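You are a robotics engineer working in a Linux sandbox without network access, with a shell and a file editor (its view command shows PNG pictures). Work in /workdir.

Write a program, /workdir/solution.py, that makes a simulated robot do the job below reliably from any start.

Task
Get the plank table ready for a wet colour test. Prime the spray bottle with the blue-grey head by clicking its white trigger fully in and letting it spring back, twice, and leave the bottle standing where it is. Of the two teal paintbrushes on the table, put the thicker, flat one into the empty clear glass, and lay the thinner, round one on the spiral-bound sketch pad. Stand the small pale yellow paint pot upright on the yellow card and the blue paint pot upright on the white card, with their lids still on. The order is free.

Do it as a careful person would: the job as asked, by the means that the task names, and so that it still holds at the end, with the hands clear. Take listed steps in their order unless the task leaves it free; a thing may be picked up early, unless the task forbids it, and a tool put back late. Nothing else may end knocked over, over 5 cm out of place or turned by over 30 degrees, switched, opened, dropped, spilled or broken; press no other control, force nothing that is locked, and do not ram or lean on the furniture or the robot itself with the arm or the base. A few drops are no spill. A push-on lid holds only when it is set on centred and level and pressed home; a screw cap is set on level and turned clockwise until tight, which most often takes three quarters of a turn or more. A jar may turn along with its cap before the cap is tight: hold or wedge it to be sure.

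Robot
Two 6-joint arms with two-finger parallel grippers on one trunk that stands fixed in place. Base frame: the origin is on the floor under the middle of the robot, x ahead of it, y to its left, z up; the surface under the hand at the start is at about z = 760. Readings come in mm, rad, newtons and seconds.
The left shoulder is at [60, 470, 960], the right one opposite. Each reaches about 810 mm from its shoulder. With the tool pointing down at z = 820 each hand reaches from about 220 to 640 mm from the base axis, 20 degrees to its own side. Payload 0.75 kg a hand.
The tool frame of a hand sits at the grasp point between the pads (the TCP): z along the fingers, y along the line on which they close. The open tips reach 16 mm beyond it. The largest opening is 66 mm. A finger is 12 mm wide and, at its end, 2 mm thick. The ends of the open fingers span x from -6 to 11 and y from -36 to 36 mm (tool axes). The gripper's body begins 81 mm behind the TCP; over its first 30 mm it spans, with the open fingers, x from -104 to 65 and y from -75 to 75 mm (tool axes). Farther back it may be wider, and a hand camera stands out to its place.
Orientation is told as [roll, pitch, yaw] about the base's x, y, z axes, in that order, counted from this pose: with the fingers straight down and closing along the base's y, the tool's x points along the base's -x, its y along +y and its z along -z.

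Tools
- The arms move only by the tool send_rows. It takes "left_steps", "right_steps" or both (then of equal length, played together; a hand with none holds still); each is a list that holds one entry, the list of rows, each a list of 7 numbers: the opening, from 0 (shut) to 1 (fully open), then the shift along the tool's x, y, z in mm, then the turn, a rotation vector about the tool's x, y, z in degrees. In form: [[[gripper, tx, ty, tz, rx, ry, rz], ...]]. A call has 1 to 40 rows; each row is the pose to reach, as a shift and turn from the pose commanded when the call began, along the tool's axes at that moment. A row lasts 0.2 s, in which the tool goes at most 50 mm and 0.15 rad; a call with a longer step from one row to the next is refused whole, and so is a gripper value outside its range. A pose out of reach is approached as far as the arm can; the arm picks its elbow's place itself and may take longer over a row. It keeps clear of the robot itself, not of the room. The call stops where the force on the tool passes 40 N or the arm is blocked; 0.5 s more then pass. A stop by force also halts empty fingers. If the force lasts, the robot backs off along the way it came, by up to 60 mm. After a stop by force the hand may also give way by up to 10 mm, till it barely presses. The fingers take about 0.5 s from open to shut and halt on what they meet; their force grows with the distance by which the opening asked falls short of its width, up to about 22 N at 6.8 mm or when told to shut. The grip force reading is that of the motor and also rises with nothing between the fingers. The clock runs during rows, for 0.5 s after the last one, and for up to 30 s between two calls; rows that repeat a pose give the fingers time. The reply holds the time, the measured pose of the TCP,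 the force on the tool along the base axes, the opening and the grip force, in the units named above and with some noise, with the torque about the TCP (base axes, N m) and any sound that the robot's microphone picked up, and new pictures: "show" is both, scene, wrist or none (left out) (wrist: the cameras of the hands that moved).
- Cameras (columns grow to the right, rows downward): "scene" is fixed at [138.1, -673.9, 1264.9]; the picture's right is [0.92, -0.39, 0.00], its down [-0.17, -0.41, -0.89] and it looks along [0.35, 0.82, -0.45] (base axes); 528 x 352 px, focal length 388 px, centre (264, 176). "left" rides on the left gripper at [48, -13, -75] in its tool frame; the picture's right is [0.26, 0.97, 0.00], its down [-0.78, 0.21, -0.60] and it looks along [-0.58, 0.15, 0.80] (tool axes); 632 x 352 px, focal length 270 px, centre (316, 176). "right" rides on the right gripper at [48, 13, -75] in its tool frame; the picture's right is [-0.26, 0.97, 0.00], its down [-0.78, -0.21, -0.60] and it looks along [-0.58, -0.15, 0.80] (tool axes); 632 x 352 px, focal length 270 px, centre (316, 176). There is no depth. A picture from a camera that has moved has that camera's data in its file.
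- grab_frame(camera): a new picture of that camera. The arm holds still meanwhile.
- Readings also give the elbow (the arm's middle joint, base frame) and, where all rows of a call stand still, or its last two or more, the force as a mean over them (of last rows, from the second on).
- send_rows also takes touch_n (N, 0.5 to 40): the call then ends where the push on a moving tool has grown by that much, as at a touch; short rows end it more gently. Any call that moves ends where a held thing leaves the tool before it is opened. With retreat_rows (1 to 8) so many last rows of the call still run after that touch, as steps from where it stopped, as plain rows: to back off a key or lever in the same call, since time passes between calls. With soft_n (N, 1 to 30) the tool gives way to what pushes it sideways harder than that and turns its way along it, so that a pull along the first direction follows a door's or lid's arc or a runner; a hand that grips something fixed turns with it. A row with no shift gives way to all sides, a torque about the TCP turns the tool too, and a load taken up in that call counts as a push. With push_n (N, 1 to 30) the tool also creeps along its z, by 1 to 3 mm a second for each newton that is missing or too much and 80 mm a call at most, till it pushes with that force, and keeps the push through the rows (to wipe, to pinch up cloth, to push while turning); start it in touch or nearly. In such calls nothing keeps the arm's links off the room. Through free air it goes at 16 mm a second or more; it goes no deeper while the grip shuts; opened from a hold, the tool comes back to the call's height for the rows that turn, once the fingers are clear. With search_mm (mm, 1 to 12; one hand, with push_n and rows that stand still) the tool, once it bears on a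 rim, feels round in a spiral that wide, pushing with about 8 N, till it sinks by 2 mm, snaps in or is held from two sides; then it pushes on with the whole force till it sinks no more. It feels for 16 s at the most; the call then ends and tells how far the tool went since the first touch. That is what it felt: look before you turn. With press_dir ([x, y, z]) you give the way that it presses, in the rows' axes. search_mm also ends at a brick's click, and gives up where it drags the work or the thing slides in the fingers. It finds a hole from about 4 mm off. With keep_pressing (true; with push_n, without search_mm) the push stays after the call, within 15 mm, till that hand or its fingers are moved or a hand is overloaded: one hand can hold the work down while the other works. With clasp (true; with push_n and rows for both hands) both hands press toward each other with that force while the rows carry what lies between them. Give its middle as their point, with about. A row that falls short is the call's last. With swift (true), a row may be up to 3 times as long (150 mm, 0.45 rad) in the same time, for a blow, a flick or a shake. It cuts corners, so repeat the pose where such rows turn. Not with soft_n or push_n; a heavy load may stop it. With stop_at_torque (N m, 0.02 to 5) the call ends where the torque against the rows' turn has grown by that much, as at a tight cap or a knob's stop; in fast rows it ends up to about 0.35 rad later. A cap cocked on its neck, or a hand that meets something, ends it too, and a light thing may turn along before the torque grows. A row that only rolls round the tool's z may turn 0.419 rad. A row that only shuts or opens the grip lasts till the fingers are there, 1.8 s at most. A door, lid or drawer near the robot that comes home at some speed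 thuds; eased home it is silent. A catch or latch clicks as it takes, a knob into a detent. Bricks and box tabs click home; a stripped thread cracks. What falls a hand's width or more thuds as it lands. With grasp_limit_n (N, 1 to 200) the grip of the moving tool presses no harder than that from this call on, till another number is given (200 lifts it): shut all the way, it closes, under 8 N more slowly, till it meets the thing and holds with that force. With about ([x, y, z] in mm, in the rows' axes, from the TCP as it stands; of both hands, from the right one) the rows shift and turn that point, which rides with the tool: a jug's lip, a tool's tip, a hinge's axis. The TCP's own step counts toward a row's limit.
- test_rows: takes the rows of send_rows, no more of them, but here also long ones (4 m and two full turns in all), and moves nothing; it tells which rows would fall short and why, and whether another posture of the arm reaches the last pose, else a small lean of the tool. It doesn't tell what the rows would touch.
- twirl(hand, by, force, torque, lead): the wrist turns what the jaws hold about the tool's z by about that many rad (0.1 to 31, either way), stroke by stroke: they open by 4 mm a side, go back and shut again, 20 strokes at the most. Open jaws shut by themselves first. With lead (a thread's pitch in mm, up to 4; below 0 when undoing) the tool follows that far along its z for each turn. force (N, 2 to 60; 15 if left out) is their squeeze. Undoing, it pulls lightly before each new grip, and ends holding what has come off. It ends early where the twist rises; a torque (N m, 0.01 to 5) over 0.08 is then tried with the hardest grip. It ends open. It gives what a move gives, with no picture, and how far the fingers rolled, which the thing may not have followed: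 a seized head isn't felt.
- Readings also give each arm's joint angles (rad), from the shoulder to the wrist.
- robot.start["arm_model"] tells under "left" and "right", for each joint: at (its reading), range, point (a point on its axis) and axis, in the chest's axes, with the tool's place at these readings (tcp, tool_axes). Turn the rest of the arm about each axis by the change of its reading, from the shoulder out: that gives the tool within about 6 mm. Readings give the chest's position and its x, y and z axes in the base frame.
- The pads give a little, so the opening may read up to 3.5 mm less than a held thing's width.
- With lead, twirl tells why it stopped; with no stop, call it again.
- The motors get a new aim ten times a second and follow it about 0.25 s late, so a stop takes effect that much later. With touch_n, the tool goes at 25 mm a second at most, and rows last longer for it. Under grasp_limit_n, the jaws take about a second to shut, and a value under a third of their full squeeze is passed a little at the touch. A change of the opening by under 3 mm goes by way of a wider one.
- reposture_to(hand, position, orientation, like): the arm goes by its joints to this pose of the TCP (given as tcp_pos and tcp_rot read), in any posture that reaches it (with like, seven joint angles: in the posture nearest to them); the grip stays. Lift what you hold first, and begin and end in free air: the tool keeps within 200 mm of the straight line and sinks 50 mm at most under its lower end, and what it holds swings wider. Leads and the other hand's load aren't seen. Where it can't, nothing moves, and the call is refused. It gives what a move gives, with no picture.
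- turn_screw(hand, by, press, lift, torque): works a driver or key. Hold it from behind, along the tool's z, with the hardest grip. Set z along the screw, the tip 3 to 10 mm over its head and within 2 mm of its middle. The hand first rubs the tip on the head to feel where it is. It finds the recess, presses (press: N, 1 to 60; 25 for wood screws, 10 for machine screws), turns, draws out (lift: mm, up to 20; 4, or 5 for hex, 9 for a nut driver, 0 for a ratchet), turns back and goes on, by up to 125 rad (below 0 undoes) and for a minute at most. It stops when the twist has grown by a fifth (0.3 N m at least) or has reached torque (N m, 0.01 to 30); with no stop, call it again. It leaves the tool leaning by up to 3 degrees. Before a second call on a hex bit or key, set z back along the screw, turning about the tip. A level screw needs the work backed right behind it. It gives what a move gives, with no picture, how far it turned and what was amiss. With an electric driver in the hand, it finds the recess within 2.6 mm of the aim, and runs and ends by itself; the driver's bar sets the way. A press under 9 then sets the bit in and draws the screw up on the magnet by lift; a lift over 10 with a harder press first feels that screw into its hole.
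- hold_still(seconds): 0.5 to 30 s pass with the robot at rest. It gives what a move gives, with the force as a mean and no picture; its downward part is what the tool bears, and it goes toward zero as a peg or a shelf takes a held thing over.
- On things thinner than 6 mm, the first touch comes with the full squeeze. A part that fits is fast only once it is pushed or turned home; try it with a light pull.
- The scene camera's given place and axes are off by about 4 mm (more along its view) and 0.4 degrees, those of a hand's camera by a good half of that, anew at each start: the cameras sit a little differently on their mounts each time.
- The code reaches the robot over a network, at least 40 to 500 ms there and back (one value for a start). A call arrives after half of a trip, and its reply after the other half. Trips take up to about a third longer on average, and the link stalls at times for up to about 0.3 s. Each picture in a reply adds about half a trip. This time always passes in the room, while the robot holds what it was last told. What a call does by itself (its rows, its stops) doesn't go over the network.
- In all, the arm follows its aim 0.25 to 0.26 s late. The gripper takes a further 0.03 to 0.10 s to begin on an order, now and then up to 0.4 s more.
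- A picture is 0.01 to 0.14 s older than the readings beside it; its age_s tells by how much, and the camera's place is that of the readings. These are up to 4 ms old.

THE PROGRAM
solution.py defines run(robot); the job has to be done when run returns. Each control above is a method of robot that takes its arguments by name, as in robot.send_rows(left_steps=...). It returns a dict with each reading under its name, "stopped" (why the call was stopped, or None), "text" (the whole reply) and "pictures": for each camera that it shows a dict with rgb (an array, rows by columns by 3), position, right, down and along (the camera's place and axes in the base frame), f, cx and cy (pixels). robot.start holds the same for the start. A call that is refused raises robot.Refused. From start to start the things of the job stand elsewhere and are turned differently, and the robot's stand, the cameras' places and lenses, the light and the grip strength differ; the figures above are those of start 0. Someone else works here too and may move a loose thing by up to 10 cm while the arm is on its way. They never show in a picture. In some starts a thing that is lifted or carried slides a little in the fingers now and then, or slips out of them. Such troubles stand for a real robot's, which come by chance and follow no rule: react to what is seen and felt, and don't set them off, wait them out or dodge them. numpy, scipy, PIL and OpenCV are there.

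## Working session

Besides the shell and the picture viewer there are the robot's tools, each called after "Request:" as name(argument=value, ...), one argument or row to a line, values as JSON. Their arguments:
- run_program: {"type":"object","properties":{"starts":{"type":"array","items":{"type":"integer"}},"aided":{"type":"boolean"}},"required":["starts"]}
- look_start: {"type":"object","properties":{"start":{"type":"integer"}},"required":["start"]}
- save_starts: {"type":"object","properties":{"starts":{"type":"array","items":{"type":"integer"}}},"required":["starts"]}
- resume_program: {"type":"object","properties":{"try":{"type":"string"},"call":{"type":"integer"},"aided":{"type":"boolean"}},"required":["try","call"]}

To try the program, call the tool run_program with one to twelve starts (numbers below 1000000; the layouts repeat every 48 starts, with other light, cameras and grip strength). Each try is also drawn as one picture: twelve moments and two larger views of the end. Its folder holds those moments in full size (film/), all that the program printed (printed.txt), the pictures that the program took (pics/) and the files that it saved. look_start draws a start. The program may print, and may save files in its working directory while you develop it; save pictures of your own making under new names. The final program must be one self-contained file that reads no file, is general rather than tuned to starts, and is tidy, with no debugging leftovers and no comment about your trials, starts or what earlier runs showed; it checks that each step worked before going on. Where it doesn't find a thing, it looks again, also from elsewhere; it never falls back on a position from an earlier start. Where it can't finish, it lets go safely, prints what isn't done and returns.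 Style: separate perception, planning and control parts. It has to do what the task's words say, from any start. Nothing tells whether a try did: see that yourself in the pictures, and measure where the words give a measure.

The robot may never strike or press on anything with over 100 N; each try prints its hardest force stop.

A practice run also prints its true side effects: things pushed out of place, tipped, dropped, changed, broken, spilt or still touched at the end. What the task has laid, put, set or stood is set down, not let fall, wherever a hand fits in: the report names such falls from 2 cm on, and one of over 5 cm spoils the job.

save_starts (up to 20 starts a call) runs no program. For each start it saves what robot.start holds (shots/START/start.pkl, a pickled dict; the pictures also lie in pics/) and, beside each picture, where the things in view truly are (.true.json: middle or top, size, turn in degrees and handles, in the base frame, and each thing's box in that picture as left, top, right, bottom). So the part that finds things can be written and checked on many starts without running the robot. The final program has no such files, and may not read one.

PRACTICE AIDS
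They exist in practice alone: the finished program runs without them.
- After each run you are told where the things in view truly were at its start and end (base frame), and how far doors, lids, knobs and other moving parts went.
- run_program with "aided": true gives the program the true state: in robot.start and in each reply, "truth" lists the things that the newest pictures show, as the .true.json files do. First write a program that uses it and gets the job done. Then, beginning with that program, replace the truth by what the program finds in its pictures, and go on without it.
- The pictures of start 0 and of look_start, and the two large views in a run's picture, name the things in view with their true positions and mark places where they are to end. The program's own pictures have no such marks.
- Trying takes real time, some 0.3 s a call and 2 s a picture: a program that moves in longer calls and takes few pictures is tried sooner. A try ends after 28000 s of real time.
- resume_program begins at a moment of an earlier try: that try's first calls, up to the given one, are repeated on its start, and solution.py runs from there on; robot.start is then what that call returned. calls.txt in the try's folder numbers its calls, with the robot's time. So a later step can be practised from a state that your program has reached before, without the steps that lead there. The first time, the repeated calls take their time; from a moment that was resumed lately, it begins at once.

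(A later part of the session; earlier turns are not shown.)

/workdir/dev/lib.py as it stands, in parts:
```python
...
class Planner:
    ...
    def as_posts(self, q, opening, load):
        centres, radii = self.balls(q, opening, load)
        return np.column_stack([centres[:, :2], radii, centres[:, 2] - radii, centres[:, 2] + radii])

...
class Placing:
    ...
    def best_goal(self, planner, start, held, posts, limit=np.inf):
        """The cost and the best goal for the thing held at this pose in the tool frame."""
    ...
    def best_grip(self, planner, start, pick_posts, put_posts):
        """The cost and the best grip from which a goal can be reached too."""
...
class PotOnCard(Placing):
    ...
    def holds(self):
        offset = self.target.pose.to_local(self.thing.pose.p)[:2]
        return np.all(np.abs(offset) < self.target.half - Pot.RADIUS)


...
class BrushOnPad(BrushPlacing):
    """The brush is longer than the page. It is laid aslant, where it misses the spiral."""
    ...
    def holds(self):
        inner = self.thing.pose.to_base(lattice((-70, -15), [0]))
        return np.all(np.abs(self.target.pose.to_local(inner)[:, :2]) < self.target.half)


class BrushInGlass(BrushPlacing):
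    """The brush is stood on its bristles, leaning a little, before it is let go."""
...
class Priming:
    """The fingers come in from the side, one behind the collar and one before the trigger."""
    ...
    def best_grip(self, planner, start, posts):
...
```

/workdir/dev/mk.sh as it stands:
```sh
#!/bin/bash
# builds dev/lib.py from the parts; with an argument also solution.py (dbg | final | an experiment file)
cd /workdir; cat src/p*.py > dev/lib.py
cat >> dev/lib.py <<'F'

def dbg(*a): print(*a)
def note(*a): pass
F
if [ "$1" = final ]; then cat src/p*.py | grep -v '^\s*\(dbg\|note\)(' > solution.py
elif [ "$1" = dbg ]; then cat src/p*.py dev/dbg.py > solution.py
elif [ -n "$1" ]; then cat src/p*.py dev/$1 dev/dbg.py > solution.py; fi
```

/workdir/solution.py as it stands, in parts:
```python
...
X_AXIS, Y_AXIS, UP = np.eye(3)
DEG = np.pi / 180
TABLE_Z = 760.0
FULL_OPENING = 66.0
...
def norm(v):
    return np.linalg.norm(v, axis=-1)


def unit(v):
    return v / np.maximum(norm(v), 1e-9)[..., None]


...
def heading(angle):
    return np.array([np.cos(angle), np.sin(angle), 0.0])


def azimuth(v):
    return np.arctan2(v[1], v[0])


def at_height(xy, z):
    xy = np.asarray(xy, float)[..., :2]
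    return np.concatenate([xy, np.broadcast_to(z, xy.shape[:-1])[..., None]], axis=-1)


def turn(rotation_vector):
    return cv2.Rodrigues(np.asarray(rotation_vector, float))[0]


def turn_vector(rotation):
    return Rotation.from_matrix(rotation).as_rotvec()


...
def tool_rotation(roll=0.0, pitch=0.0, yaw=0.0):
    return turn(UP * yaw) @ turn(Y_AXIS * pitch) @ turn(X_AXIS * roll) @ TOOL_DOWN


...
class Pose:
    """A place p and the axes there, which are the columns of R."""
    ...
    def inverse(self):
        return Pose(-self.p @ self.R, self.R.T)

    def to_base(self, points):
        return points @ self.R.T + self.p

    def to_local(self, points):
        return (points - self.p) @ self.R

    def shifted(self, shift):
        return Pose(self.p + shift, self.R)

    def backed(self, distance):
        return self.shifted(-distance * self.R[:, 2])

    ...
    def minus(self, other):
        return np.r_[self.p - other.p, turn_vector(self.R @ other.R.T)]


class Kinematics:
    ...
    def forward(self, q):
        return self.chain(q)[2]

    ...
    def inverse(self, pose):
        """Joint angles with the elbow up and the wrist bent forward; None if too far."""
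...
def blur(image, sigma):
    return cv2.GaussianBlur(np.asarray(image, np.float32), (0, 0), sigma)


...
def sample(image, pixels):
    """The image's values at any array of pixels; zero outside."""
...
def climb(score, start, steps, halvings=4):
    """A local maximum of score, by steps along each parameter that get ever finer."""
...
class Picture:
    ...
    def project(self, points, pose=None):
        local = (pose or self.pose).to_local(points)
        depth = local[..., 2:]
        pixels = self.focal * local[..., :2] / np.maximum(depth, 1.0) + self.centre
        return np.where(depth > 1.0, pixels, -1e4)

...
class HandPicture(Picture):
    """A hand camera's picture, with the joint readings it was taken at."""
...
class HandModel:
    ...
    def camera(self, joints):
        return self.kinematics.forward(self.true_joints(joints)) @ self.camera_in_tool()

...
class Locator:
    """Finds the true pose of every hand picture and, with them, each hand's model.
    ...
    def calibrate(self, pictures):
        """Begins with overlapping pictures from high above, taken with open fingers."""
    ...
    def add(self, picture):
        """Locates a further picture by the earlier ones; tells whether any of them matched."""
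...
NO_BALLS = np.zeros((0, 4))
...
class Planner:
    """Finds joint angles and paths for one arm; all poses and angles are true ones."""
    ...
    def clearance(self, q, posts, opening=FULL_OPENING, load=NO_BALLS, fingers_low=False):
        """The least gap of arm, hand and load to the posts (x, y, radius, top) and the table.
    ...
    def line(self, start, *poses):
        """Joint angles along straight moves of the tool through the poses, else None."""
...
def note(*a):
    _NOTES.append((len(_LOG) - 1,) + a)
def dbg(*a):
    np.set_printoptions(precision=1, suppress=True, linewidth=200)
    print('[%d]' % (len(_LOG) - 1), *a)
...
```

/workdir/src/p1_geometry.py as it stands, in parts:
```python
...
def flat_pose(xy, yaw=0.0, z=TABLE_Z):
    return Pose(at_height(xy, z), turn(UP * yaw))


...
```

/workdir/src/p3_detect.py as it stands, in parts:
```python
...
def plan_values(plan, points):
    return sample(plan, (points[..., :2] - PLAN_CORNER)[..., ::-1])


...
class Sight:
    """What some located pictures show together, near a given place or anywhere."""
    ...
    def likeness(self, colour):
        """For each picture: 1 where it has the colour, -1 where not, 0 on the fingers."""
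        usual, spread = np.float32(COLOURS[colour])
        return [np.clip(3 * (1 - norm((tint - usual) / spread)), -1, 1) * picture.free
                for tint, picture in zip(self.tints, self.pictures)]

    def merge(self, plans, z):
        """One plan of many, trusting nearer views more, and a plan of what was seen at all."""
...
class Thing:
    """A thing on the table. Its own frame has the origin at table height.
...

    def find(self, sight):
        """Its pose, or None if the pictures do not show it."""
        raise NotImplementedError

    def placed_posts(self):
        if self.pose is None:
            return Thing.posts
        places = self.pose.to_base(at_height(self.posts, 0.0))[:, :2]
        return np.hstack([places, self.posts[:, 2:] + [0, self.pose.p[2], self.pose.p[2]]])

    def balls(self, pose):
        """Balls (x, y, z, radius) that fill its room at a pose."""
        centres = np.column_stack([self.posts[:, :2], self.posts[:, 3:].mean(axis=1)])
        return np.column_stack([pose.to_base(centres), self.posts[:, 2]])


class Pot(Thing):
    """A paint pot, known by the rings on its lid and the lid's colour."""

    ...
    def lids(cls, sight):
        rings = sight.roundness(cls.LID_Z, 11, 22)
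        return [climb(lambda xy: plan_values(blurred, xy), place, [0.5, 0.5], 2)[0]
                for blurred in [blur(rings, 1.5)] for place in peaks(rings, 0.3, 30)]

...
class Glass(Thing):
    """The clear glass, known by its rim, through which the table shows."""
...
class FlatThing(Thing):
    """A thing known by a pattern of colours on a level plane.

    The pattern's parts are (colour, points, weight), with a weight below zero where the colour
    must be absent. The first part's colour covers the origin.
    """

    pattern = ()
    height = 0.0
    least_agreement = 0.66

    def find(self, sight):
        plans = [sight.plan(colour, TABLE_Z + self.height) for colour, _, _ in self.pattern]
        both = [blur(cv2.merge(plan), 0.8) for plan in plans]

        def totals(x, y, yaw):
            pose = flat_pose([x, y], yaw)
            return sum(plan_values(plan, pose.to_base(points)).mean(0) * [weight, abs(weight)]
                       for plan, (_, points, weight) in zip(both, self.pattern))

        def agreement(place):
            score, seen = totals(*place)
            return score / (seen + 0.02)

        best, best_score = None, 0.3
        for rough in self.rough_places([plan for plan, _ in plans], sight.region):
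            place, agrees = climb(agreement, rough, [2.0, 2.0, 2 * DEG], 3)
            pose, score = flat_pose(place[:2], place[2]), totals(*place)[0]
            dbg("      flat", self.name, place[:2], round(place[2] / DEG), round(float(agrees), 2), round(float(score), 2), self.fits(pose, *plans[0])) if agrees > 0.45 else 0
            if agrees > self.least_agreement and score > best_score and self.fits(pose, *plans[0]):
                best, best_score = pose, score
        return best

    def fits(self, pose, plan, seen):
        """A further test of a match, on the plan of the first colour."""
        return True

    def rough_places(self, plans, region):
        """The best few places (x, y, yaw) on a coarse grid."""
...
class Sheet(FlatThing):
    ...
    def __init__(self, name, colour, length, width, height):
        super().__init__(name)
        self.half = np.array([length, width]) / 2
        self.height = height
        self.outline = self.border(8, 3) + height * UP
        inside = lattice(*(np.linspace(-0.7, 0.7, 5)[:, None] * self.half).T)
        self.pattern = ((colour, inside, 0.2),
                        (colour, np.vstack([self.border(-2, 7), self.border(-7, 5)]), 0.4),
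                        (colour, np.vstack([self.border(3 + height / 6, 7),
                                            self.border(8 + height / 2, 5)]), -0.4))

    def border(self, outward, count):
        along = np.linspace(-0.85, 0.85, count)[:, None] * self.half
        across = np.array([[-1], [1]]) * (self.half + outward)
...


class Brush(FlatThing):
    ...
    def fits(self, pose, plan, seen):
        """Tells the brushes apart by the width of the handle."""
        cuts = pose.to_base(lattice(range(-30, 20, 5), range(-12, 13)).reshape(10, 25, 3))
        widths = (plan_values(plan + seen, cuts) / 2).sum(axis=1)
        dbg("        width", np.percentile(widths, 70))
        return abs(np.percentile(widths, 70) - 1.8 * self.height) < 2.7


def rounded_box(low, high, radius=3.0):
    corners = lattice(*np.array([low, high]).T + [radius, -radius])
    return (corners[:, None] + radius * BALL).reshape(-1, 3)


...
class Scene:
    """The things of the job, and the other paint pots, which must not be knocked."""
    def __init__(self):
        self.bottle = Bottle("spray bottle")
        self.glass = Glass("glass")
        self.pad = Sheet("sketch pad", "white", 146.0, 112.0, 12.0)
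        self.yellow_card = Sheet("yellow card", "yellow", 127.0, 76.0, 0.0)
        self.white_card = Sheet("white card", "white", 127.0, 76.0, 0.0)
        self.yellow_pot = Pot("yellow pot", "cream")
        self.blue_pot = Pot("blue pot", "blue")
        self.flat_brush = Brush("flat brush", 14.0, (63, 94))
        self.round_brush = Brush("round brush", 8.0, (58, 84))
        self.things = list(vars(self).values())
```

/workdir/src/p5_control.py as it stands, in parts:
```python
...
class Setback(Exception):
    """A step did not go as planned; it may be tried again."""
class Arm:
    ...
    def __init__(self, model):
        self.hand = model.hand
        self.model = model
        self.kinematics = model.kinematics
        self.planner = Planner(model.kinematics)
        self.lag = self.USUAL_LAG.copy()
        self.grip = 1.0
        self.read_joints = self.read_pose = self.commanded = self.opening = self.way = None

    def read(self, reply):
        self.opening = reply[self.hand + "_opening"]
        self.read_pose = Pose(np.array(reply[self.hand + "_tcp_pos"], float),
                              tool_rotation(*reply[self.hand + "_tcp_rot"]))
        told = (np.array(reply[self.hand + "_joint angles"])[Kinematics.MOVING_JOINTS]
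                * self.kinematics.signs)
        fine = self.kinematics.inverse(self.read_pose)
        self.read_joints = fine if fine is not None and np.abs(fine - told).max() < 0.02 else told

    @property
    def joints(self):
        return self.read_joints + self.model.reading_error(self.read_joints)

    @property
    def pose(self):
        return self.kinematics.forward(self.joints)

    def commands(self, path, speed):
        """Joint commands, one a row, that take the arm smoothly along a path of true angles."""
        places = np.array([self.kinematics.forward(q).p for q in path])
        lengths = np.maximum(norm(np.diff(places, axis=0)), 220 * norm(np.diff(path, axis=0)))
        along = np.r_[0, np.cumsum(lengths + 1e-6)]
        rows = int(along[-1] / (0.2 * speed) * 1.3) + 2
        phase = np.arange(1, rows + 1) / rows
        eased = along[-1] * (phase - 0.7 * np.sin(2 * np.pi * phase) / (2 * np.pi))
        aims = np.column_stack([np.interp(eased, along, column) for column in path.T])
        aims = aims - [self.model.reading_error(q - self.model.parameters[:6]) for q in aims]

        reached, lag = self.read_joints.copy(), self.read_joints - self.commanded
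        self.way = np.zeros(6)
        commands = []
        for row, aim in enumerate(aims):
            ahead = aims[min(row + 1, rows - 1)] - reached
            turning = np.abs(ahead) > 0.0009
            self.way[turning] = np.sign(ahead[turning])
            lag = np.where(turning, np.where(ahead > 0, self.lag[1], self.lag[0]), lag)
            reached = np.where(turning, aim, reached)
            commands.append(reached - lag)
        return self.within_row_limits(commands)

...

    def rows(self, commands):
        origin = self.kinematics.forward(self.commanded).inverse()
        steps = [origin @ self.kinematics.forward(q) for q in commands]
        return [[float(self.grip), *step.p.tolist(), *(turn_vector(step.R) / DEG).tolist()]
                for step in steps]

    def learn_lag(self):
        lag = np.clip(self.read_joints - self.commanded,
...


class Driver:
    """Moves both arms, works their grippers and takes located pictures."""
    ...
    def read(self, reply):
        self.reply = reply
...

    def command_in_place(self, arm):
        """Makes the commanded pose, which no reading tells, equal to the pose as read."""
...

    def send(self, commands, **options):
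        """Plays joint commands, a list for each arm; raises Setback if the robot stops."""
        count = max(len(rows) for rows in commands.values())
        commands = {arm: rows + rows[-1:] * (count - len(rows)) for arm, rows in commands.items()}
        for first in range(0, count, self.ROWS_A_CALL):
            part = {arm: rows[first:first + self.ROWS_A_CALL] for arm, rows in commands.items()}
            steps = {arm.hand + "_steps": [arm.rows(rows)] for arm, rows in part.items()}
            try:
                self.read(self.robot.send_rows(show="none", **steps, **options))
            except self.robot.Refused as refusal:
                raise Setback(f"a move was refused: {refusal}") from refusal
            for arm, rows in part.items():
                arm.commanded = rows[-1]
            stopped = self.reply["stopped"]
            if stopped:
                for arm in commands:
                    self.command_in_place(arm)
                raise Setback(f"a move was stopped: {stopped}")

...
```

```bash
cd /workdir; python3 - <<'E'
s=open('src/p5_control.py').read()
s=s.replace("Planner(model.kinematics)","Planner(model)")
s=s.replace('''        self.grip = 1.0
''','''        self.grip = 1.0
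        self.load = NO_BALLS
''')
s=s.replace('''    def commands(self, path, speed):''','''    @property
    def posts(self):
        return self.planner.as_posts(self.joints, self.opening, self.load)

    def commands(self, path, speed):''')
s=s.replace('''    def rows(self, commands):
        origin = self.kinematics.forward(self.commanded).inverse()
        steps = [origin @ self.kinematics.forward(q) for q in commands]
        return [[float(self.grip), *step.p.tolist(), *(turn_vector(step.R) / DEG).tolist()]
                for step in steps]
''','''    def rows(self, commands, grips=None):
        origin = self.kinematics.forward(self.commanded).inverse()
        steps = [origin @ self.kinematics.forward(q) for q in commands]
        return [[float(grip), *step.p.tolist(), *(turn_vector(step.R) / DEG).tolist()]
                for grip, step in zip(grips or [self.grip] * len(steps), steps)]
''')
a=s.index("    def send(self, commands")
s=s[:a]+'''    def send(self, commands, grips=None):
        """Plays joint commands, a list for each arm; raises Setback if the robot stops."""
        count = max(len(rows) for rows in commands.values())
        commands = {arm: rows + rows[-1:] * (count - len(rows)) for arm, rows in commands.items()}
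        for first in range(0, count, self.ROWS_A_CALL):
            part = slice(first, first + self.ROWS_A_CALL)
            steps = {arm.hand + "_steps": [arm.rows(rows[part], grips and grips[part])]
                     for arm, rows in commands.items()}
            try:
                self.read(self.robot.send_rows(show="none", **steps))
            except self.robot.Refused as refusal:
                raise Setback(f"a move was refused: {refusal}") from refusal
            for arm, rows in commands.items():
                arm.commanded = rows[part][-1]
            stopped = self.reply["stopped"]
            if stopped:
                for arm in commands:
                    self.command_in_place(arm)
                raise Setback(f"a move was stopped: {stopped}")

    def follow(self, paths, speed, rest=2, touching=False):
        """Takes each arm along its path of true joint angles."""
        commands = {arm: arm.commands(path, speed) for arm, path in paths.items()}
        self.send({arm: rows + rows[-1:] * rest for arm, rows in commands.items()})
        for arm in paths:
            dbg("  move", arm.hand, arm.pose.p, "err", arm.pose.p - arm.kinematics.forward(paths[arm][-1]).p, "open", arm.opening)
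            if not touching:
                arm.learn_lag()

    def straight(self, arm, *poses, speed=STEADY, **options):
        path = arm.planner.line(arm.joints, *poses)
        if path is None:
            raise Setback(f"the {arm.hand} arm cannot reach along the planned line")
        self.follow({arm: path}, speed, **options)

    def settle(self, arm, pose, tolerance):
        """Corrects the tool's place till it is within the tolerances along its own axes."""
        for _ in range(5):
            if np.all(np.abs(pose.to_local(arm.pose.p)) < tolerance):
                break
            self.straight(arm, pose, speed=self.SLOW, rest=3)

    def set_opening(self, arm, opening, rows=4):
        """Takes the fingers to an opening, evenly over so many rows."""
        goal = opening / FULL_OPENING
        grips = np.linspace(min(arm.opening / FULL_OPENING, 1.0), goal, rows + 1)[1:].tolist()
        arm.grip = goal
        self.send({arm: [arm.commanded] * (rows + 1)}, grips + [goal])

    def stroke(self, arm, pose, openings):
        """Moves the tool a little while the fingers pass through the openings."""
        start = arm.commanded
        end = arm.commands(arm.planner.line(arm.joints, pose), self.SLOW)[-1]
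        arm.grip = openings[-1] / FULL_OPENING
        self.send({arm: list(np.linspace(start, end, len(openings) + 1)[1:])},
                  [opening / FULL_OPENING for opening in openings])

    def take_picture(self, arm):
        data = self.robot.grab_frame(camera=arm.hand)["pictures"][arm.hand]
        note("shot", arm.hand, arm.opening, arm.load)
        return HandPicture(data, arm.model, arm.opening, arm.load)

    def look(self, arm):
        picture = self.take_picture(arm)
        matched = self.locator.add(picture)
        dbg("  look", arm.hand, matched, picture.pose.minus(arm.model.camera(picture.joints)) * [1, 1, 1, 57, 57, 57])
        return picture
'''
open('src/p5_control.py','w').write(s)

s=open('src/p3_detect.py').read()
s=s.replace('''    def find(self, sight):
        plans = [sight.plan(colour, TABLE_Z + self.height) for colour, _, _ in self.pattern]
        both = [blur(cv2.merge(plan), 0.8) for plan in plans]

        def totals(x, y, yaw):
            pose = flat_pose([x, y], yaw)
            return sum(plan_values(plan, pose.to_base(points)).mean(0) * [weight, abs(weight)]
                       for plan, (_, points, weight) in zip(both, self.pattern))

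        def agreement(place):
            score, seen = totals(*place)
            return score / (seen + 0.02)

        best, best_score = None, 0.3
        for rough in self.rough_places([plan for plan, _ in plans], sight.region):
            place, agrees = climb(agreement, rough, [2.0, 2.0, 2 * DEG], 3)
            pose, score = flat_pose(place[:2], place[2]), totals(*place)[0]
''','''    def plans(self, sight):
        return [blur(cv2.merge(sight.plan(colour, self.level + self.height)), 0.8)
                for colour, _, _ in self.pattern]

    def match(self, plans, pose):
        """How well the pattern's visible share agrees with the plans, and that share."""
        score, seen = sum(plan_values(plan, pose.to_base(points)).mean(0) * [weight, abs(weight)]
                          for plan, (_, points, weight) in zip(plans, self.pattern))
        return score / (seen + 0.02), seen

    def stays(self, sight):
        """Whether the little that may be in view looks as if it had not been moved."""
        agrees, seen = self.match(self.plans(sight), self.pose)
        dbg("      stays", self.name, round(float(agrees), 2), round(float(seen), 2))
        return agrees > 0.4 and seen > 0.1

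    def find(self, sight):
        plans = self.plans(sight)
        best, best_score = None, 0.3
        for rough in self.rough_places([plan[..., 0] for plan in plans], sight.region):
            place, _ = climb(lambda place: self.match(plans, flat_pose(place[:2], place[2]))[0],
                             rough, [2.0, 2.0, 2 * DEG], 3)
            pose = flat_pose(place[:2], place[2], self.level)
            agrees, seen = self.match(plans, pose)
            score = agrees * seen
''')
s=s.replace("self.fits(pose, *plans[0])","self.fits(pose, plans[0])").replace("def fits(self, pose, plan, seen)","def fits(self, pose, plan)")
s=s.replace("(plan_values(plan + seen, cuts) / 2).sum(axis=1)","plan_values(plan, cuts).mean(axis=2).sum(axis=1)")
s=s.replace('''        dbg("        width", np.percentile(widths, 70))\n''','')
s=s.replace('''    least_agreement = 0.66
''','''    level = TABLE_Z
    least_agreement = 0.66
''')
s=s.replace('''        self.outline = self.border(8, 3) + height * UP
''','''        self.outline = self.border(8, 3) + height * UP
        if height:
            self.posts = np.array([[x, y, 30, 0, 19] for x in (-60, -20, 20, 60)
                                   for y in (-33, 0, 33)], float)
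''')
s=s.replace('''

def rounded_box(''','''
    def find_aloft(self, sight, pose_of, ranges):
        """The best of the poses that pose_of makes of numbers in the ranges, and its score."""
        parts = [([blur(image, 1.2) for image in sight.likeness(colour)],
                  points * [1, 0, 1] + self.height * UP, weight)
                 for colour, points, weight in self.pattern if weight > 0]

        def score(numbers):
            pose = pose_of(*numbers)
            return sum(weight * sample(image, picture.project(pose.to_base(points))).mean()
                       for images, points, weight in parts
                       for image, picture in zip(images, sight.pictures))

        numbers, best = climb(score, max(product(*ranges), key=score),
                              [(r[1] - r[0]) / 2 for r in ranges], 3)
        best /= len(sight.pictures) * sum(weight for _, _, weight in parts)
        dbg("      aloft", numbers, round(best, 2))
        return pose_of(*numbers), best

    def find_in_hand(self, sight, expected, pinch):
        """Its pose after it has perhaps slid and swung between the pads, or None."""
        def pose_of(slide, swing, drop):
            about = Pose(pinch, expected.R)
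            moved = about @ Pose(np.array([slide, 0, drop]), turn(Y_AXIS * swing * DEG))
            return moved @ about.inverse() @ expected

        pose, score = self.find_aloft(sight, pose_of, (range(-36, 37, 6), range(-100, 101, 4),
                                                       (-3, 0, 3)))
        return pose if score > 0.1 else None

    def find_in_glass(self, sight, glass):
        """Its pose, leaning on the rim with its bristles on the glass's floor, or None."""
        def pose_of(way, lean, foot):
            R = turn(UP * way * DEG) @ turn(Y_AXIS * (lean - 90) * DEG)
            tip = glass.p + Glass.FLOOR * UP - foot * heading(way * DEG)
            return Pose(tip - R @ [self.TIP, 0, self.height], R)

        pose, score = self.find_aloft(sight, pose_of, (range(0, 360, 5), range(20, 45, 4),
                                                       (12, 19, 26)))
        return pose if score > 0.1 and pose.R[2, 0] > 0.5 else None


def rounded_box(''')
s=s.replace('''        self.things = list(vars(self).values())
''','''        self.things = list(vars(self).values())
        self.other_pots = []

    def find_all(self, sight):
        for thing in self.things:
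            thing.pose = thing.find(sight) or thing.pose
        ours = [pot.pose.p[:2] for pot in (self.yellow_pot, self.blue_pot) if pot.pose]
        self.other_pots = []
        for place in Pot.lids(sight):
            if all(norm(place - other) > 30 for other in ours):
                self.other_pots.append(Pot("paint pot", None))
                self.other_pots[-1].pose = flat_pose(place)

    def posts(self, *left_out):
        return np.vstack([thing.placed_posts() for thing in self.things + self.other_pots
                          if thing not in left_out])
''')
s=s.replace('''        centres = np.column_stack([self.posts[:, :2], self.posts[:, 3:].mean(axis=1)])
        return np.column_stack([pose.to_base(centres), self.posts[:, 2]])
''','''        centres = np.column_stack([self.posts[:, :2], self.posts[:, 3:].mean(axis=1)])
        return np.column_stack([pose.to_base(centres), self.posts[:, 2]])
''')
s=s.replace('''        places = self.pose.to_base(at_height(self.posts, 0.0))[:, :2]
        return np.hstack([places, self.posts[:, 2:] + [0, self.pose.p[2], self.pose.p[2]]])
''','''        x, y, z, radius = self.balls(self.pose).T
        half = (self.posts[:, 4] - self.posts[:, 3]) / 2
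        return np.column_stack([x, y, radius, z - half, z + half])
''')
open('src/p3_detect.py','w').write(s)
E
cat > src/p6_job.py <<'E'


# ======================================================================================
# The job
# ======================================================================================

# Poses of the left hand (x, y, z, roll, pitch, yaw in degrees); the right hand mirrors them.
SURVEY_POSES = ((330, 310, 1035, 0, 0, 5), (335, 180, 1035, 0, 0, -15),
                (440, 175, 1035, 0, 5, 15), (540, 200, 1030, 0, -15, -30),
                (520, 320, 1020, -12, -5, -45), (430, 310, 1010, 10, 10, 25))
REST_POSE = (340, 520, 1050, 0, 0, 0)
ATTEMPTS = 4


def mirrored(arm, x, y, z, roll, pitch, yaw):
    side = 1 if arm.hand == "left" else -1
    return Pose(np.array([x, side * y, z], float),
                tool_rotation(side * roll * DEG, pitch * DEG, side * yaw * DEG))


def distance_between(first, second, points):
    """How far some points of a thing are apart between two of its poses, at the most."""
    return KDTree(first.to_base(points)).query(second.to_base(points))[0].max()


class Workplace:
    """Travelling and looking among the things on the table."""

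    def __init__(self, robot):
        self.locator = Locator(robot.start)
        self.driver = Driver(robot, self.locator)
        self.arms = list(self.driver.arms.values())
        self.scene = Scene()
        self.held = None

    def other(self, arm):
        return self.arms[1 - self.arms.index(arm)]

    def posts(self, *left_out):
        return self.scene.posts(self.held, *left_out)

    def route(self, arm, goal, *left_out):
        posts = np.vstack([self.posts(*left_out), self.other(arm).posts])
        return arm.planner.route(arm.joints, goal, posts, arm.opening, arm.load)

    def travel(self, arm, goal):
        """Takes an arm to joint angles, with the other one out of the way unless it is busy."""
        if not len(self.other(arm).load):
            self.rest(self.other(arm))
        self.sweep(arm, goal)

    def sweep(self, arm, goal):
        path = None if goal is None else self.route(arm, goal)
        if path is None:
            raise Setback(f"the {arm.hand} arm has no clear way")
        self.driver.follow({arm: path}, Driver.STEADY if len(arm.load) else Driver.FAST)

    def rest(self, arm):
        goal = arm.planner.joints(mirrored(arm, *REST_POSE))
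        if norm(arm.joints - goal) > 0.2:
            self.sweep(arm, goal)

    def sight(self, pictures, near=None):
        return Sight(pictures, self.locator.table, near)

    def survey(self):
        """Looks over the whole table with the free hands and finds all things."""
        first = not self.locator.pictures
        pictures = []
        for numbers in SURVEY_POSES:
            paths = {}
            for arm in self.arms:
                goal = arm.planner.joints(mirrored(arm, *numbers))
                path = None if len(arm.load) else self.route(arm, goal)
                if path is not None:
                    paths[arm] = path
            if paths:
                self.driver.follow(paths, Driver.FAST)
            pictures += [(self.driver.take_picture if first else self.driver.look)(arm)
                         for arm in paths]
        if first:
            self.locator.calibrate(pictures)
        self.scene.find_all(self.sight(pictures))
        dbg("survey", [(t.name, t.pose and t.pose.p.round().tolist()) for t in self.scene.things])

    def view(self, points, subjects, earlier=(), arms=None):
        """A located picture of some points of the subjects, from the best place there is."""
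        options = []
        for arm in arms or self.arms:
            busy = [self.other(arm).posts] if len(self.other(arm).load) else []
            cost, q = arm.planner.view(
                arm.joints, points, np.vstack([self.posts(), *busy]), self.posts(*subjects),
                [picture.pose.p for picture in earlier], arm.opening, arm.load)
            options.append((cost, arm, q))
        cost, arm, q = min(options, key=lambda option: option[0])
        dbg("view", [s.name for s in subjects], arm.hand, round(cost, 1))
        self.travel(arm, q)
        return self.driver.look(arm)

    def locate(self, thing):
        """Finds a thing afresh, in a view that was aimed at where it then proves to be."""
        for _ in range(2):
            pictures = []
            while thing.pose is not None and len(pictures) < 3:
                aimed = thing.pose
                pictures.append(self.view(aimed.to_base(thing.outline), [thing], pictures))
                if self.recognise(thing, pictures):
                    if distance_between(aimed, thing.pose, thing.outline) < 20:
                        return
            self.survey()
        raise Setback(f"the {thing.name} is not to be seen")

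    def recognise(self, thing, pictures):
        """Updates a thing's pose if the pictures show it near where it was."""
        pose = thing.find(self.sight(pictures, thing.pose.p))
        dbg("  found", thing.name, pose and (pose.p, round(azimuth(pose.R[:, 0]) / DEG), "moved", pose.p - thing.pose.p))
        thing.pose = pose or thing.pose
        return pose is not None

    def is_in_place(self, arm, thing, tolerance):
        """Looks from where the hand is, and tells whether the thing is where it was thought."""
        before = thing.pose
        if not self.recognise(thing, [self.driver.look(arm)]):
            self.withdraw(arm)
            self.locate(thing)
            return False
        return distance_between(before, thing.pose, thing.outline) < tolerance

    def withdraw(self, arm):
        """Backs the fingers out from between the things, and opens them if they are empty."""
        for distance in (60, 35):
            if arm.planner.clearance(arm.joints, self.posts(), arm.opening, arm.load) > 40:
                break
            q = arm.planner.joints(arm.pose.backed(distance))
            if q is not None and arm.planner.clearance(q, Thing.posts, working=True) > 0:
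                self.driver.straight(arm, arm.pose.backed(distance))
        if not len(arm.load) and arm.grip < 1:
            self.driver.set_opening(arm, FULL_OPENING)


class PrimeBottle:
    description = "prime the spray bottle twice"
    PRESSES = 2

    def __init__(self, place):
        self.place, self.driver = place, place.driver
        self.bottle = place.scene.bottle
        self.plan = Priming(self.bottle)
        self.presses = 0

    def do(self):
        if self.presses < self.PRESSES:
            arm, pose = self.close_in()
            while self.presses < self.PRESSES:
                self.press(arm, pose)
            self.driver.straight(arm, pose.backed(self.plan.APPROACH), speed=Driver.SLOW)

    def close_in(self):
        place, bottle = self.place, self.bottle
        place.locate(bottle)
        for _ in range(ATTEMPTS):
            cost, grip, arm = min(
                ((*self.plan.best_grip(arm.planner, arm.joints, place.posts(bottle)), arm)
                 for arm in place.arms), key=lambda option: option[0])
            if grip is None:
                raise Setback("no hand can reach round the trigger")
            place.travel(arm, arm.planner.joints((bottle.pose @ grip).backed(self.plan.APPROACH)))
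            if not place.is_in_place(arm, bottle, 12):
                continue
            self.driver.straight(arm, (bottle.pose @ grip).backed(24), speed=Driver.SLOW)
            if place.is_in_place(arm, bottle, 5):
                pose = bottle.pose @ grip
                self.driver.straight(arm, pose.backed(10), speed=Driver.SLOW, rest=3)
                self.driver.settle(arm, pose.backed(10), [1.5, 0.8, 2.0])
                self.driver.straight(arm, pose, speed=Driver.SLOW, rest=3)
                dbg("  at bottle", pose.to_local(arm.pose.p))
                self.driver.look(arm)
                return arm, pose
            place.withdraw(arm)
        raise Setback("the bottle does not stay in place")

    def press(self, arm, pose):
        """The hand follows the trigger half way, so that the finger at the collar stands still."""
        back = -5.0 * self.bottle.pose.R[:, 0]
        self.driver.set_opening(arm, 61, 2)
        self.driver.stroke(arm, pose.shifted(back), np.linspace(59, 46, 7).tolist())
        self.driver.set_opening(arm, 0, 1)
        dbg("  pressed", arm.opening, self.driver.reply[arm.hand + "_grasp_force"], self.driver.reply["text"][-200:])
        self.driver.take_picture(arm)
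        self.driver.set_opening(arm, 48, 1)
        self.driver.stroke(arm, pose, np.linspace(50, 61, 6).tolist())
        self.driver.set_opening(arm, FULL_OPENING, 3)
        self.driver.take_picture(arm)
        self.presses += 1

    def check(self):
        self.place.locate(self.bottle)
        return self.presses >= self.PRESSES


class MoveThing:
    """Picks a thing up and sets it down in its place."""

    def __init__(self, description, place, plan):
        self.description = description
        self.place, self.driver, self.plan = place, place.driver, plan
        self.thing, self.target = plan.thing, plan.target
        self.arm = self.in_hand = None

    def do(self):
        for thing in (self.thing, self.target):
            if thing.pose is None:
                self.place.locate(thing)
        self.pick()
        self.set_down(self.bring())

    def check(self):
        place = self.place
        points = self.target.pose.to_base(self.target.outline)
        picture = place.view(points, [self.thing, self.target])
        for thing in (self.target, self.thing):
            if not place.recognise(thing, [picture]):
                place.locate(thing)
        return self.plan.holds()

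    def pick(self):
        place, plan, thing = self.place, self.plan, self.thing
        for _ in range(ATTEMPTS):
            cost, grip, arm = min(
                ((*plan.best_grip(arm.planner, arm.joints, place.posts(thing),
                                  place.posts(thing, self.target)), arm)
                 for arm in place.arms), key=lambda option: option[0])
            if grip is None:
                raise Setback(f"no hand can take the {thing.name} to the {self.target.name}")
            dbg("pick", thing.name, arm.hand, round(cost, 1))
            place.travel(arm, arm.planner.joints((thing.pose @ grip).backed(plan.APPROACH)))
            if not place.is_in_place(arm, thing, 12):
                continue
            self.driver.straight(arm, (thing.pose @ grip).backed(34))
            if place.is_in_place(arm, thing, 8):
                return self.grasp(arm, grip)
            place.withdraw(arm)
        raise Setback(f"the {thing.name} does not stay in place")

    def grasp(self, arm, grip):
        driver, pose = self.driver, self.thing.pose @ grip
        if self.plan.opening < FULL_OPENING:
            driver.set_opening(arm, self.plan.opening)
        driver.straight(arm, pose.backed(5), speed=Driver.SLOW, rest=3)
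        driver.settle(arm, pose.backed(5), [2.0, 1.5, 2.0])
        driver.straight(arm, pose, speed=Driver.SLOW, rest=3, touching=True)
        driver.set_opening(arm, 0, 8)
        dbg("  grasped", arm.opening, pose.to_local(arm.pose.p))
        self.arm = arm
        self.hold(grip.inverse().shifted(-pose.to_local(arm.pose.p) * [1, 0, 1]))
        self.check_hold()
        driver.straight(arm, pose.shifted(self.plan.HOVER), speed=Driver.SLOW)
        self.check_hold()

    def hold(self, in_hand):
        self.in_hand = in_hand
        self.arm.load, self.place.held = self.thing.balls(in_hand), self.thing

    def let_go(self):
        self.arm.load, self.place.held, self.in_hand = NO_BALLS, None, None

    def is_held(self):
        return -7 < self.arm.opening - self.plan.width < 4

    def check_hold(self):
        if not self.is_held():
            raise Setback(f"the {self.thing.name} is not between the fingers")

    def bring(self):
        """Carries the thing to where it waits over its goal, which is returned."""
        arm, place = self.arm, self.place
        for _ in range(ATTEMPTS):
            _, goal = self.plan.best_goal(arm.planner, arm.joints, self.in_hand,
                                          place.posts(self.target))
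            if goal is None:
                raise Setback(f"the {self.target.name} is out of reach")
            waiting = (goal.pose @ self.in_hand.inverse()).shifted(goal.waiting)
            place.travel(arm, arm.planner.joints(waiting))
            self.check_hold()
            if self.is_lined_up():
                return goal
        raise Setback(f"the {self.target.name} does not stay in place")

    def is_lined_up(self):
        if self.target.stays(self.place.sight([self.driver.look(self.arm)])):
            return True
        self.place.locate(self.target)
        return False

    def set_down(self, goal):
        arm, driver = self.arm, self.driver
        pose = goal.pose @ self.in_hand.inverse()
        near = pose.shifted(6 * unit(goal.waiting))
        driver.straight(arm, near, speed=1.5 * Driver.SLOW, rest=3)
        driver.settle(arm, near, 2.0)
        driver.straight(arm, pose.shifted(-UP), speed=Driver.SLOW, rest=3, touching=True)
        dbg("  set down", arm.pose.p - pose.p, arm.opening)
        self.check_hold()
        self.release(goal.pose)

    def release(self, resting):
        self.driver.set_opening(self.arm, self.plan.opening, 7)
        self.let_go()
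        self.thing.pose = resting
        self.driver.straight(self.arm, self.arm.pose.backed(self.plan.APPROACH),
                             speed=1.5 * Driver.SLOW)
        self.place.withdraw(self.arm)


class LayBrush(MoveThing):
    def release(self, resting):
        self.thing.level = TABLE_Z + self.target.height
        super().release(resting)


class StandBrush(MoveThing):
    def is_lined_up(self):
        """The free hand looks at the glass and at how the brush now sits in the fingers."""
        place, brush, glass = self.place, self.thing, self.target
        self.driver.look(self.arm)
        expected, before = self.arm.pose @ self.in_hand, glass.pose
        points = np.vstack([before.to_base(glass.outline), expected.to_base(brush.outline)])
        picture = place.view(points, [glass], arms=[place.other(self.arm)])
        if not place.recognise(glass, [picture]):
            place.locate(glass)
            return False
        seen = brush.find_in_hand(place.sight([picture]), expected,
                                  self.arm.pose.to_base(np.array([2.5, 0, 10])))
        dbg("  in hand", seen and distance_between(seen, expected, brush.outline))
        if seen is not None and distance_between(seen, expected, brush.outline) > 6:
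            self.hold(self.arm.pose.inverse() @ seen)
            return False
        return norm(glass.pose.p - before.p) < 5

    def check(self):
        place, brush, glass = self.place, self.thing, self.target
        pictures = []
        for _ in range(2):
            points = np.vstack([glass.pose.to_base(glass.outline),
                                brush.pose.to_base(brush.outline)])
            pictures.append(place.view(points, [brush, glass], pictures))
        if not place.recognise(glass, pictures):
            place.locate(glass)
        pose = brush.find_in_glass(place.sight(pictures), glass.pose)
        brush.pose = pose or brush.pose
        return pose is not None


def run(robot):
    place = Workplace(robot)
    scene = place.scene
    place.survey()
    steps = [
        PrimeBottle(place),
        MoveThing("stand the yellow pot on the yellow card", place,
                  PotOnCard(scene.yellow_pot, scene.yellow_card)),
        MoveThing("stand the blue pot on the white card", place,
                  PotOnCard(scene.blue_pot, scene.white_card)),
        LayBrush("lay the round brush on the sketch pad", place,
                 BrushOnPad(scene.round_brush, scene.pad)),
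        StandBrush("put the flat brush into the glass", place,
                   BrushInGlass(scene.flat_brush, scene.glass))]
    for step in steps:
        dbg("=====", step.description)
        step.do()
        dbg("===== check", step.check())
    for arm in place.arms:
        place.rest(arm)
E
dev/mk.sh dbg; python3 -c "import ast;ast.parse(open('solution.py').read())"; cd dev; python3 det0.py 2>&1 | tail -3
```

```text
14 9s sbot 0,8/0 | ggla -1,8 | spad 3,16/0 | ycar -1,6/1 | wcar 3,6/0 | ypot -2,7 | bpot 2,7 | fbru -2,6/1 | rbru 5,5/1
19 10s sbot -4,0/-2 | ggla -2,1 | spad -15,0/0 | ycar -2,2/0 | wcar -3,2/0 | ypot -3,2 | bpot -4,1 | fbru -1,-1/0 | rbru -4,1/0
25 10s sbot 5,-6/170 | ggla 7,-8 | spad -8,-7/0 | ycar 7,-5/-1 | wcar 4,-4/0 | ypot 6,-5 | bpot 3,-6 | fbru 6,-7/-2 | rbru 3,-6/-1
```

Request:
run_program(
  starts=[8],
  aided=true,
)

```text
start 8: the program ran to its end; ended at 309 s after 125 calls; force stops 0; side effects: pot blue is still touched; picture: runs/007_start8/film.png
truly, at the start (base frame, mm): spray bottle trigger middle [485.0, 128.0, 928.0], turned to -0.0 degrees (shut 0.0, open 20.0); flat paintbrush middle [620.0, 328.0, 767.0], turned -32.0 degrees; mixing glass middle [598.0, 217.0, 797.0], turned 109.0 degrees; round paintbrush middle [427.0, -159.0, 764.0], turned -16.0 degrees; sketch pad middle [645.0, -109.0, 769.0], turned 6.0 degrees; paint pot middle [450.0, 250.0, 770.0], turned 90.0 degrees; painting card middle [420.0, 352.0, 760.0], turned -10.0 degrees; paint pot middle [470.0, -40.0, 770.0], turned 90.0 degrees; painting card middle [381.0, -25.0, 760.0], turned 109.0 degrees; paint pot lid middle [470.0, -40.0, 781.0], turned 90.0 degrees; water spray bottle middle [485.0, 101.0, 864.0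], turned 90.0 degrees; paint pot lid middle [420.0, -265.0, 781.0], turned -69.0 degrees; paint pot middle [420.0, -265.0, 770.0], turned -69.0 degrees; paint pot lid middle [450.0, 250.0, 781.0], turned 90.0 degrees; paint pot lid middle [455.0, -330.0, 781.0], turned -136.0 degrees; paint pot middle [455.0, -330.0, 770.0], turned -136.0 degrees
truly, at the end (base frame, mm): spray bottle trigger middle [485.0, 128.0, 928.0], turned to -0.0 degrees (shut 0.0, open 20.0); flat paintbrush middle [620.0, 328.0, 767.0], turned -32.0 degrees; mixing glass middle [598.0, 217.0, 797.0], turned 109.0 degrees; round paintbrush middle [427.0, -159.0, 764.0], turned -16.0 degrees; sketch pad middle [645.0, -109.0, 769.0], turned 6.0 degrees; paint pot middle [419.0, 349.0, 771.0], turned 113.0 degrees; painting card middle [420.0, 352.0, 760.0], turned -10.0 degrees; paint pot middle [378.0, -26.0, 792.0], turned 93.0 degrees; painting card middle [381.0, -25.0, 760.0], turned 109.0 degrees; paint pot lid middle [378.0, -26.0, 803.0], turned 93.0 degrees; water spray bottle middle [484.0, 101.0, 864.0], turned 89.0 degrees; paint pot lid middle [419.0, 349.0, 781.0], turned 113.0 degrees; paint pot lid middle [420.0, -265.0, 781.0], turned -69.0 degrees; paint pot middle [420.0, -265.0, 770.0], turned -69.0 degrees; top page middle [644.0, -112.0, 772.0], turned to -0.0 degrees (shut 0.0, open 182.0); paint pot lid middle [455.0, -330.0, 781.0], turned -136.0 degrees
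truly, parts that move: spray bottle trigger turns from 0 (shut) to 20 (open) degrees: -0 at the start, -0 to 20 on the way, -0 at the end; top page turns from 0 (shut) to 182 (open) degrees: -0 at the start, -0 to -0 on the way, -0 at the end
etch pad [ 641.  -112.5] 96 0.76 0.56 True
[125]       flat sketch pad [ 860.  -334.8] 79 0.58 0.39 True
[125]       flat sketch pad [ 832.8 -336.5] 102 0.51 0.36 True
[125]       flat yellow card [418.  353.5] 350 0.88 0.88 True
[125]       flat yellow card [418.  353.5] -10 0.88 0.88 True
[125]       flat yellow card [418.  353.5] 170 0.88 0.88 True
[125]       flat white card [643.  -93.5] 174 0.45 0.43 True
[125]       flat white card [378.  -24.2] 108 0.67 0.55 True
[125]       flat white card [ 648.5 -104.2] 15 0.45 0.41 True
[125]       flat white card [ 628.  -118.8] 94 0.6 0.41 True
[125]       lid yellow pot [416. 349.] 0.4 0.87
[125]       lid blue pot [416. 349.] 0.4 -1.0
[125]       flat flat brush [648.5 309. ] 327 0.77 0.76 True
[125]       flat round brush [653.  304.8] 328 0.51 0.51 False
[125] survey [('spray bottle', [480.0, 90.0, 760.0]), ('glass', [596.0, 218.0, 760.0]), ('sketch pad', [641.0, -112.0, 760.0]), ('yellow card', [418.0, 354.0, 760.0]), ('white card', [378.0, -24.0, 760.0]), ('yellow pot', [416.0, 349.0, 760.0]), ('blue pot', [467.0, -41.0, 760.0]), ('flat brush', [648.0, 309.0, 760.0]), ('round brush', [457.0, -170.0, 760.0])]
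Traceback (most recent call last):
  File "solution.py", line 1903, in run
    _run(_Spy(robot))
    ~~~~^^^^^^^^^^^^^
  File "solution.py", line 1873, in run
    step.do()
    ~~~~~~~^^
  File "solution.py", line 1718, in do
    self.set_down(self.bring())
                  ~~~~~~~~~~^^
  File "solution.py", line 1788, in bring
    if self.is_lined_up():
       ~~~~~~~~~~~~~~~~^^
  File "solution.py", line 1795, in is_lined_up
    self.place.locate(self.target)
    ~~~~~~~~~~~~~~~~~^^^^^^^^^^^^^
  File "solution.py", line 1614, in locate
    raise Setback(f"the {thing.name} is not to be seen")
<run_path>.Setback: the white card is not to be seen
Traceback (most recent call last):
  File "solution.py", line 1903, in run
    _run(_Spy(robot))
    ~~~~^^^^^^^^^^^^^
  File "solution.py", line 1873, in run
    step.do()
    ~~~~~~~^^
  File "solution.py", line 1718, in do
    self.set_down(self.bring())
                  ~~~~~~~~~~^^
  File "solution.py", line 1788, in bring
    if self.is_lined_up():
       ~~~~~~~~~~~~~~~~^^
  File "solution.py", line 1795, in is_lined_up
    self.place.locate(self.target)
    ~~~~~~~~~~~~~~~~~^^^^^^^^^^^^^
  File "solution.py", line 1614, in locate
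    raise Setback(f"the {thing.name} is not to be seen")
<run_path>.Setback: the white card is not to be seen

cpu 74.4
```

```bash
cd /workdir; wc -l src/*; grep -v 'flat \|lid \|rims\|move' runs/007_start8/printed.txt | cut -c1-260 | head -70; grep 'flat white' runs/007_start8/printed.txt | head -30
```

```text
   21 src/p0_head.py
  164 src/p1_geometry.py
  374 src/p2_locate.py
  431 src/p3_detect.py
  323 src/p4_plan.py
  190 src/p5_control.py
  373 src/p6_job.py
 1876 total
[20]       bottle [481.2  88.2] 89 11666 7999 10962
[20]       bottle [386.  -23.1] 217 1810 0 0
[20] ===== prime the spray bottle twice
[20] view ['spray bottle'] left 1.4
[23]   look left True [-0.2 -0.6  0.3 -0.1 -0.  -0.1]
[23]       bottle [482.5  87.8] 90 7827 5518 7061
[23]       bottle [376.9   8.6] 116 1246 0 0
[27]   look left True [ 1.3 -0.5  1.3 -0.1 -0.1 -0.1]
[27]       bottle [482.8  89.2] 91 15018 10027 11926
[27]       bottle [482.8  89.2] 91 15018 10027 11926
[29]   look left True [ 0.9 -0.4  0.8 -0.  -0.1 -0.1]
[29]       bottle [482.8  89.5] 90 19031 14153 17339
[29]       bottle [744.2 179. ] 2 -421 0 0
[32]   at bottle [-4.   0.6  0.7]
[33]   look left True [ 1.  -0.3  0.8 -0.  -0.1 -0.1]
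[36]   pressed 49.2 26.2 5]
right_elbow: [38.5, -465.5, 1265.5]
left joints allow a turn about the tool's z of: [1.92, -4.014]
chest position: [-0.0, 0.1, 960.1]
chest axes: [[1.0, 0.0, 0.0], [0.0, 1.0, 0.0], [0.0, 0.0, 1.0]]
[44]   pressed 49.4 26.5 t_elbow: [38.5, -465.5, 1265.5]
left joints allow a turn about the tool's z of: [1.92, -4.014]
chest position: [-0.0, 0.1, 960.1]
chest axes: [[1.0, 0.0, -0.0001], [0.0, 1.0, 0.0], [0.0001, 0.0, 1.0]]
[50] view ['spray bottle'] left 1.8
[52]   look left True [ 1.3 -0.1  1.4 -0.3 -0.1 -0.1]
[52]       bottle [479.8  89.6] 88 3859 2742 3457
[52]       bottle [385.  -26.2] 198 1082 -7 7
[52] ===== check True
[52] ===== stand the yellow pot on the yellow card
[52] pick yellow pot left 0.3
[55]   look left True [ 0.5  0.6 -1.6  0.3 -0.  -0.1]
[57]   look left True [ 0.1  0.5 -1.7  0.2  0.  -0.1]
[60]   grasped 39.1 [ 1.  -1.1  0.5]
[63]   look left True [-0.2  1.1 -1.3  0.3  0.2 -0. ]
[63]       stays yellow card 0.88 0.47
[65]   set down [-0.1 -0.2  0.8] 39.0
[67] view ['yellow pot', 'yellow card'] left 1.6
[70]   look left True [ 0.4  0.5 -0.8  0.   0.1 -0. ]
[70] ===== check True
[70] ===== stand the blue pot on the white card
[70] pick blue pot right 0.9
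[76]   look right True [ 1.7 -0.4 -0.1 -0.  -0.1 -0.1]
[78]   look right True [ 1.5 -0.5 -0.1 -0.  -0.1 -0.1]
[81]   grasped 40.1 [-0.7  1.8 -0.8]
[84]   look right True [ 0.9 -0.6 -0.5 -0.1 -0.1 -0.1]
[84]       stays white card 0.11 0.44
[84] view ['white card'] left 2.5
[87]   look left True [-1.7 -0.6  0.7 -0.1  0.4 -0.2]
[87]   found white card None
[87] view ['white card'] left 3.1
[90]   look left True [-1.1 -0.2  0.7 -0.2  0.4  0. ]
[90]   found white card None
[90] view ['white card'] left 3.3
[93]   look left True [-1.  -1.5  0.6 -0.1  0.2 -0.1]
[93]   found white card None
[95]   look left True [-0.7 -0.2  0.2 -0.   0.2 -0. ]
[97]   look left True [-0.8 -0.3  0.4 -0.   0.2 -0. ]
[99]   look left True [-0.9 -0.6  0.2 -0.1  0.2  0. ]
[101]   look left True [ 0.2 -0.1 -0.2 -0.  -0.  -0. ]
[103]   look left True [-0.2  0.1 -0.6  0.2  0.  -0.1]
[105]   look left True [-0.9 -0.6 -0.   0.   0.2 -0. ]
[105]       bottle [480.9  89.2] 89 9949 6111 8447
[105]       bottle [611.4 -89.1] 61 1776 0 0
[105] view ['white card'] left 2.5
[107]   look left True [-1.5 -0.5  0.6 -0.   0.3 -0.2]
[107]   found white card None
[107] view ['white card'] left 3.1
[110]   look left True [-0.7 -0.4  0.7 -0.2  0.3  0. ]
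[110]   found white card None
[20]       flat white card [378.5 -25.8] 108 0.93 0.93 True
[20]       flat white card [ 656.5 -153.8] 5 0.52 0.52 True
[20]       flat white card [378.5 -25.8] 108 0.93 0.93 True
[20]       flat white card [ 629.5 -130.8] 95 0.53 0.53 True
[87]       flat white card [489.5  88. ] -11 0.45 0.28 True
[93]       flat white card [378.8 -24.5] 109 0.46 0.45 True
[93]       flat white card [378.8 -24.5] 109 0.46 0.45 True
[105]       flat white card [ 646.8 -104.5] 176 0.47 0.45 True
[105]       flat white card [ 628.  -114.5] 95 0.55 0.44 True
[105]       flat white card [378.5 -24.5] 110 0.62 0.48 True
[107]       flat white card [490.8  90. ] -13 0.46 0.29 True
[125]       flat white card [643.  -93.5] 174 0.45 0.43 True
[125]       flat white card [378.  -24.2] 108 0.67 0.55 True
[125]       flat white card [ 648.5 -104.2] 15 0.45 0.41 True
[125]       flat white card [ 628.  -118.8] 94 0.6 0.41 True
```

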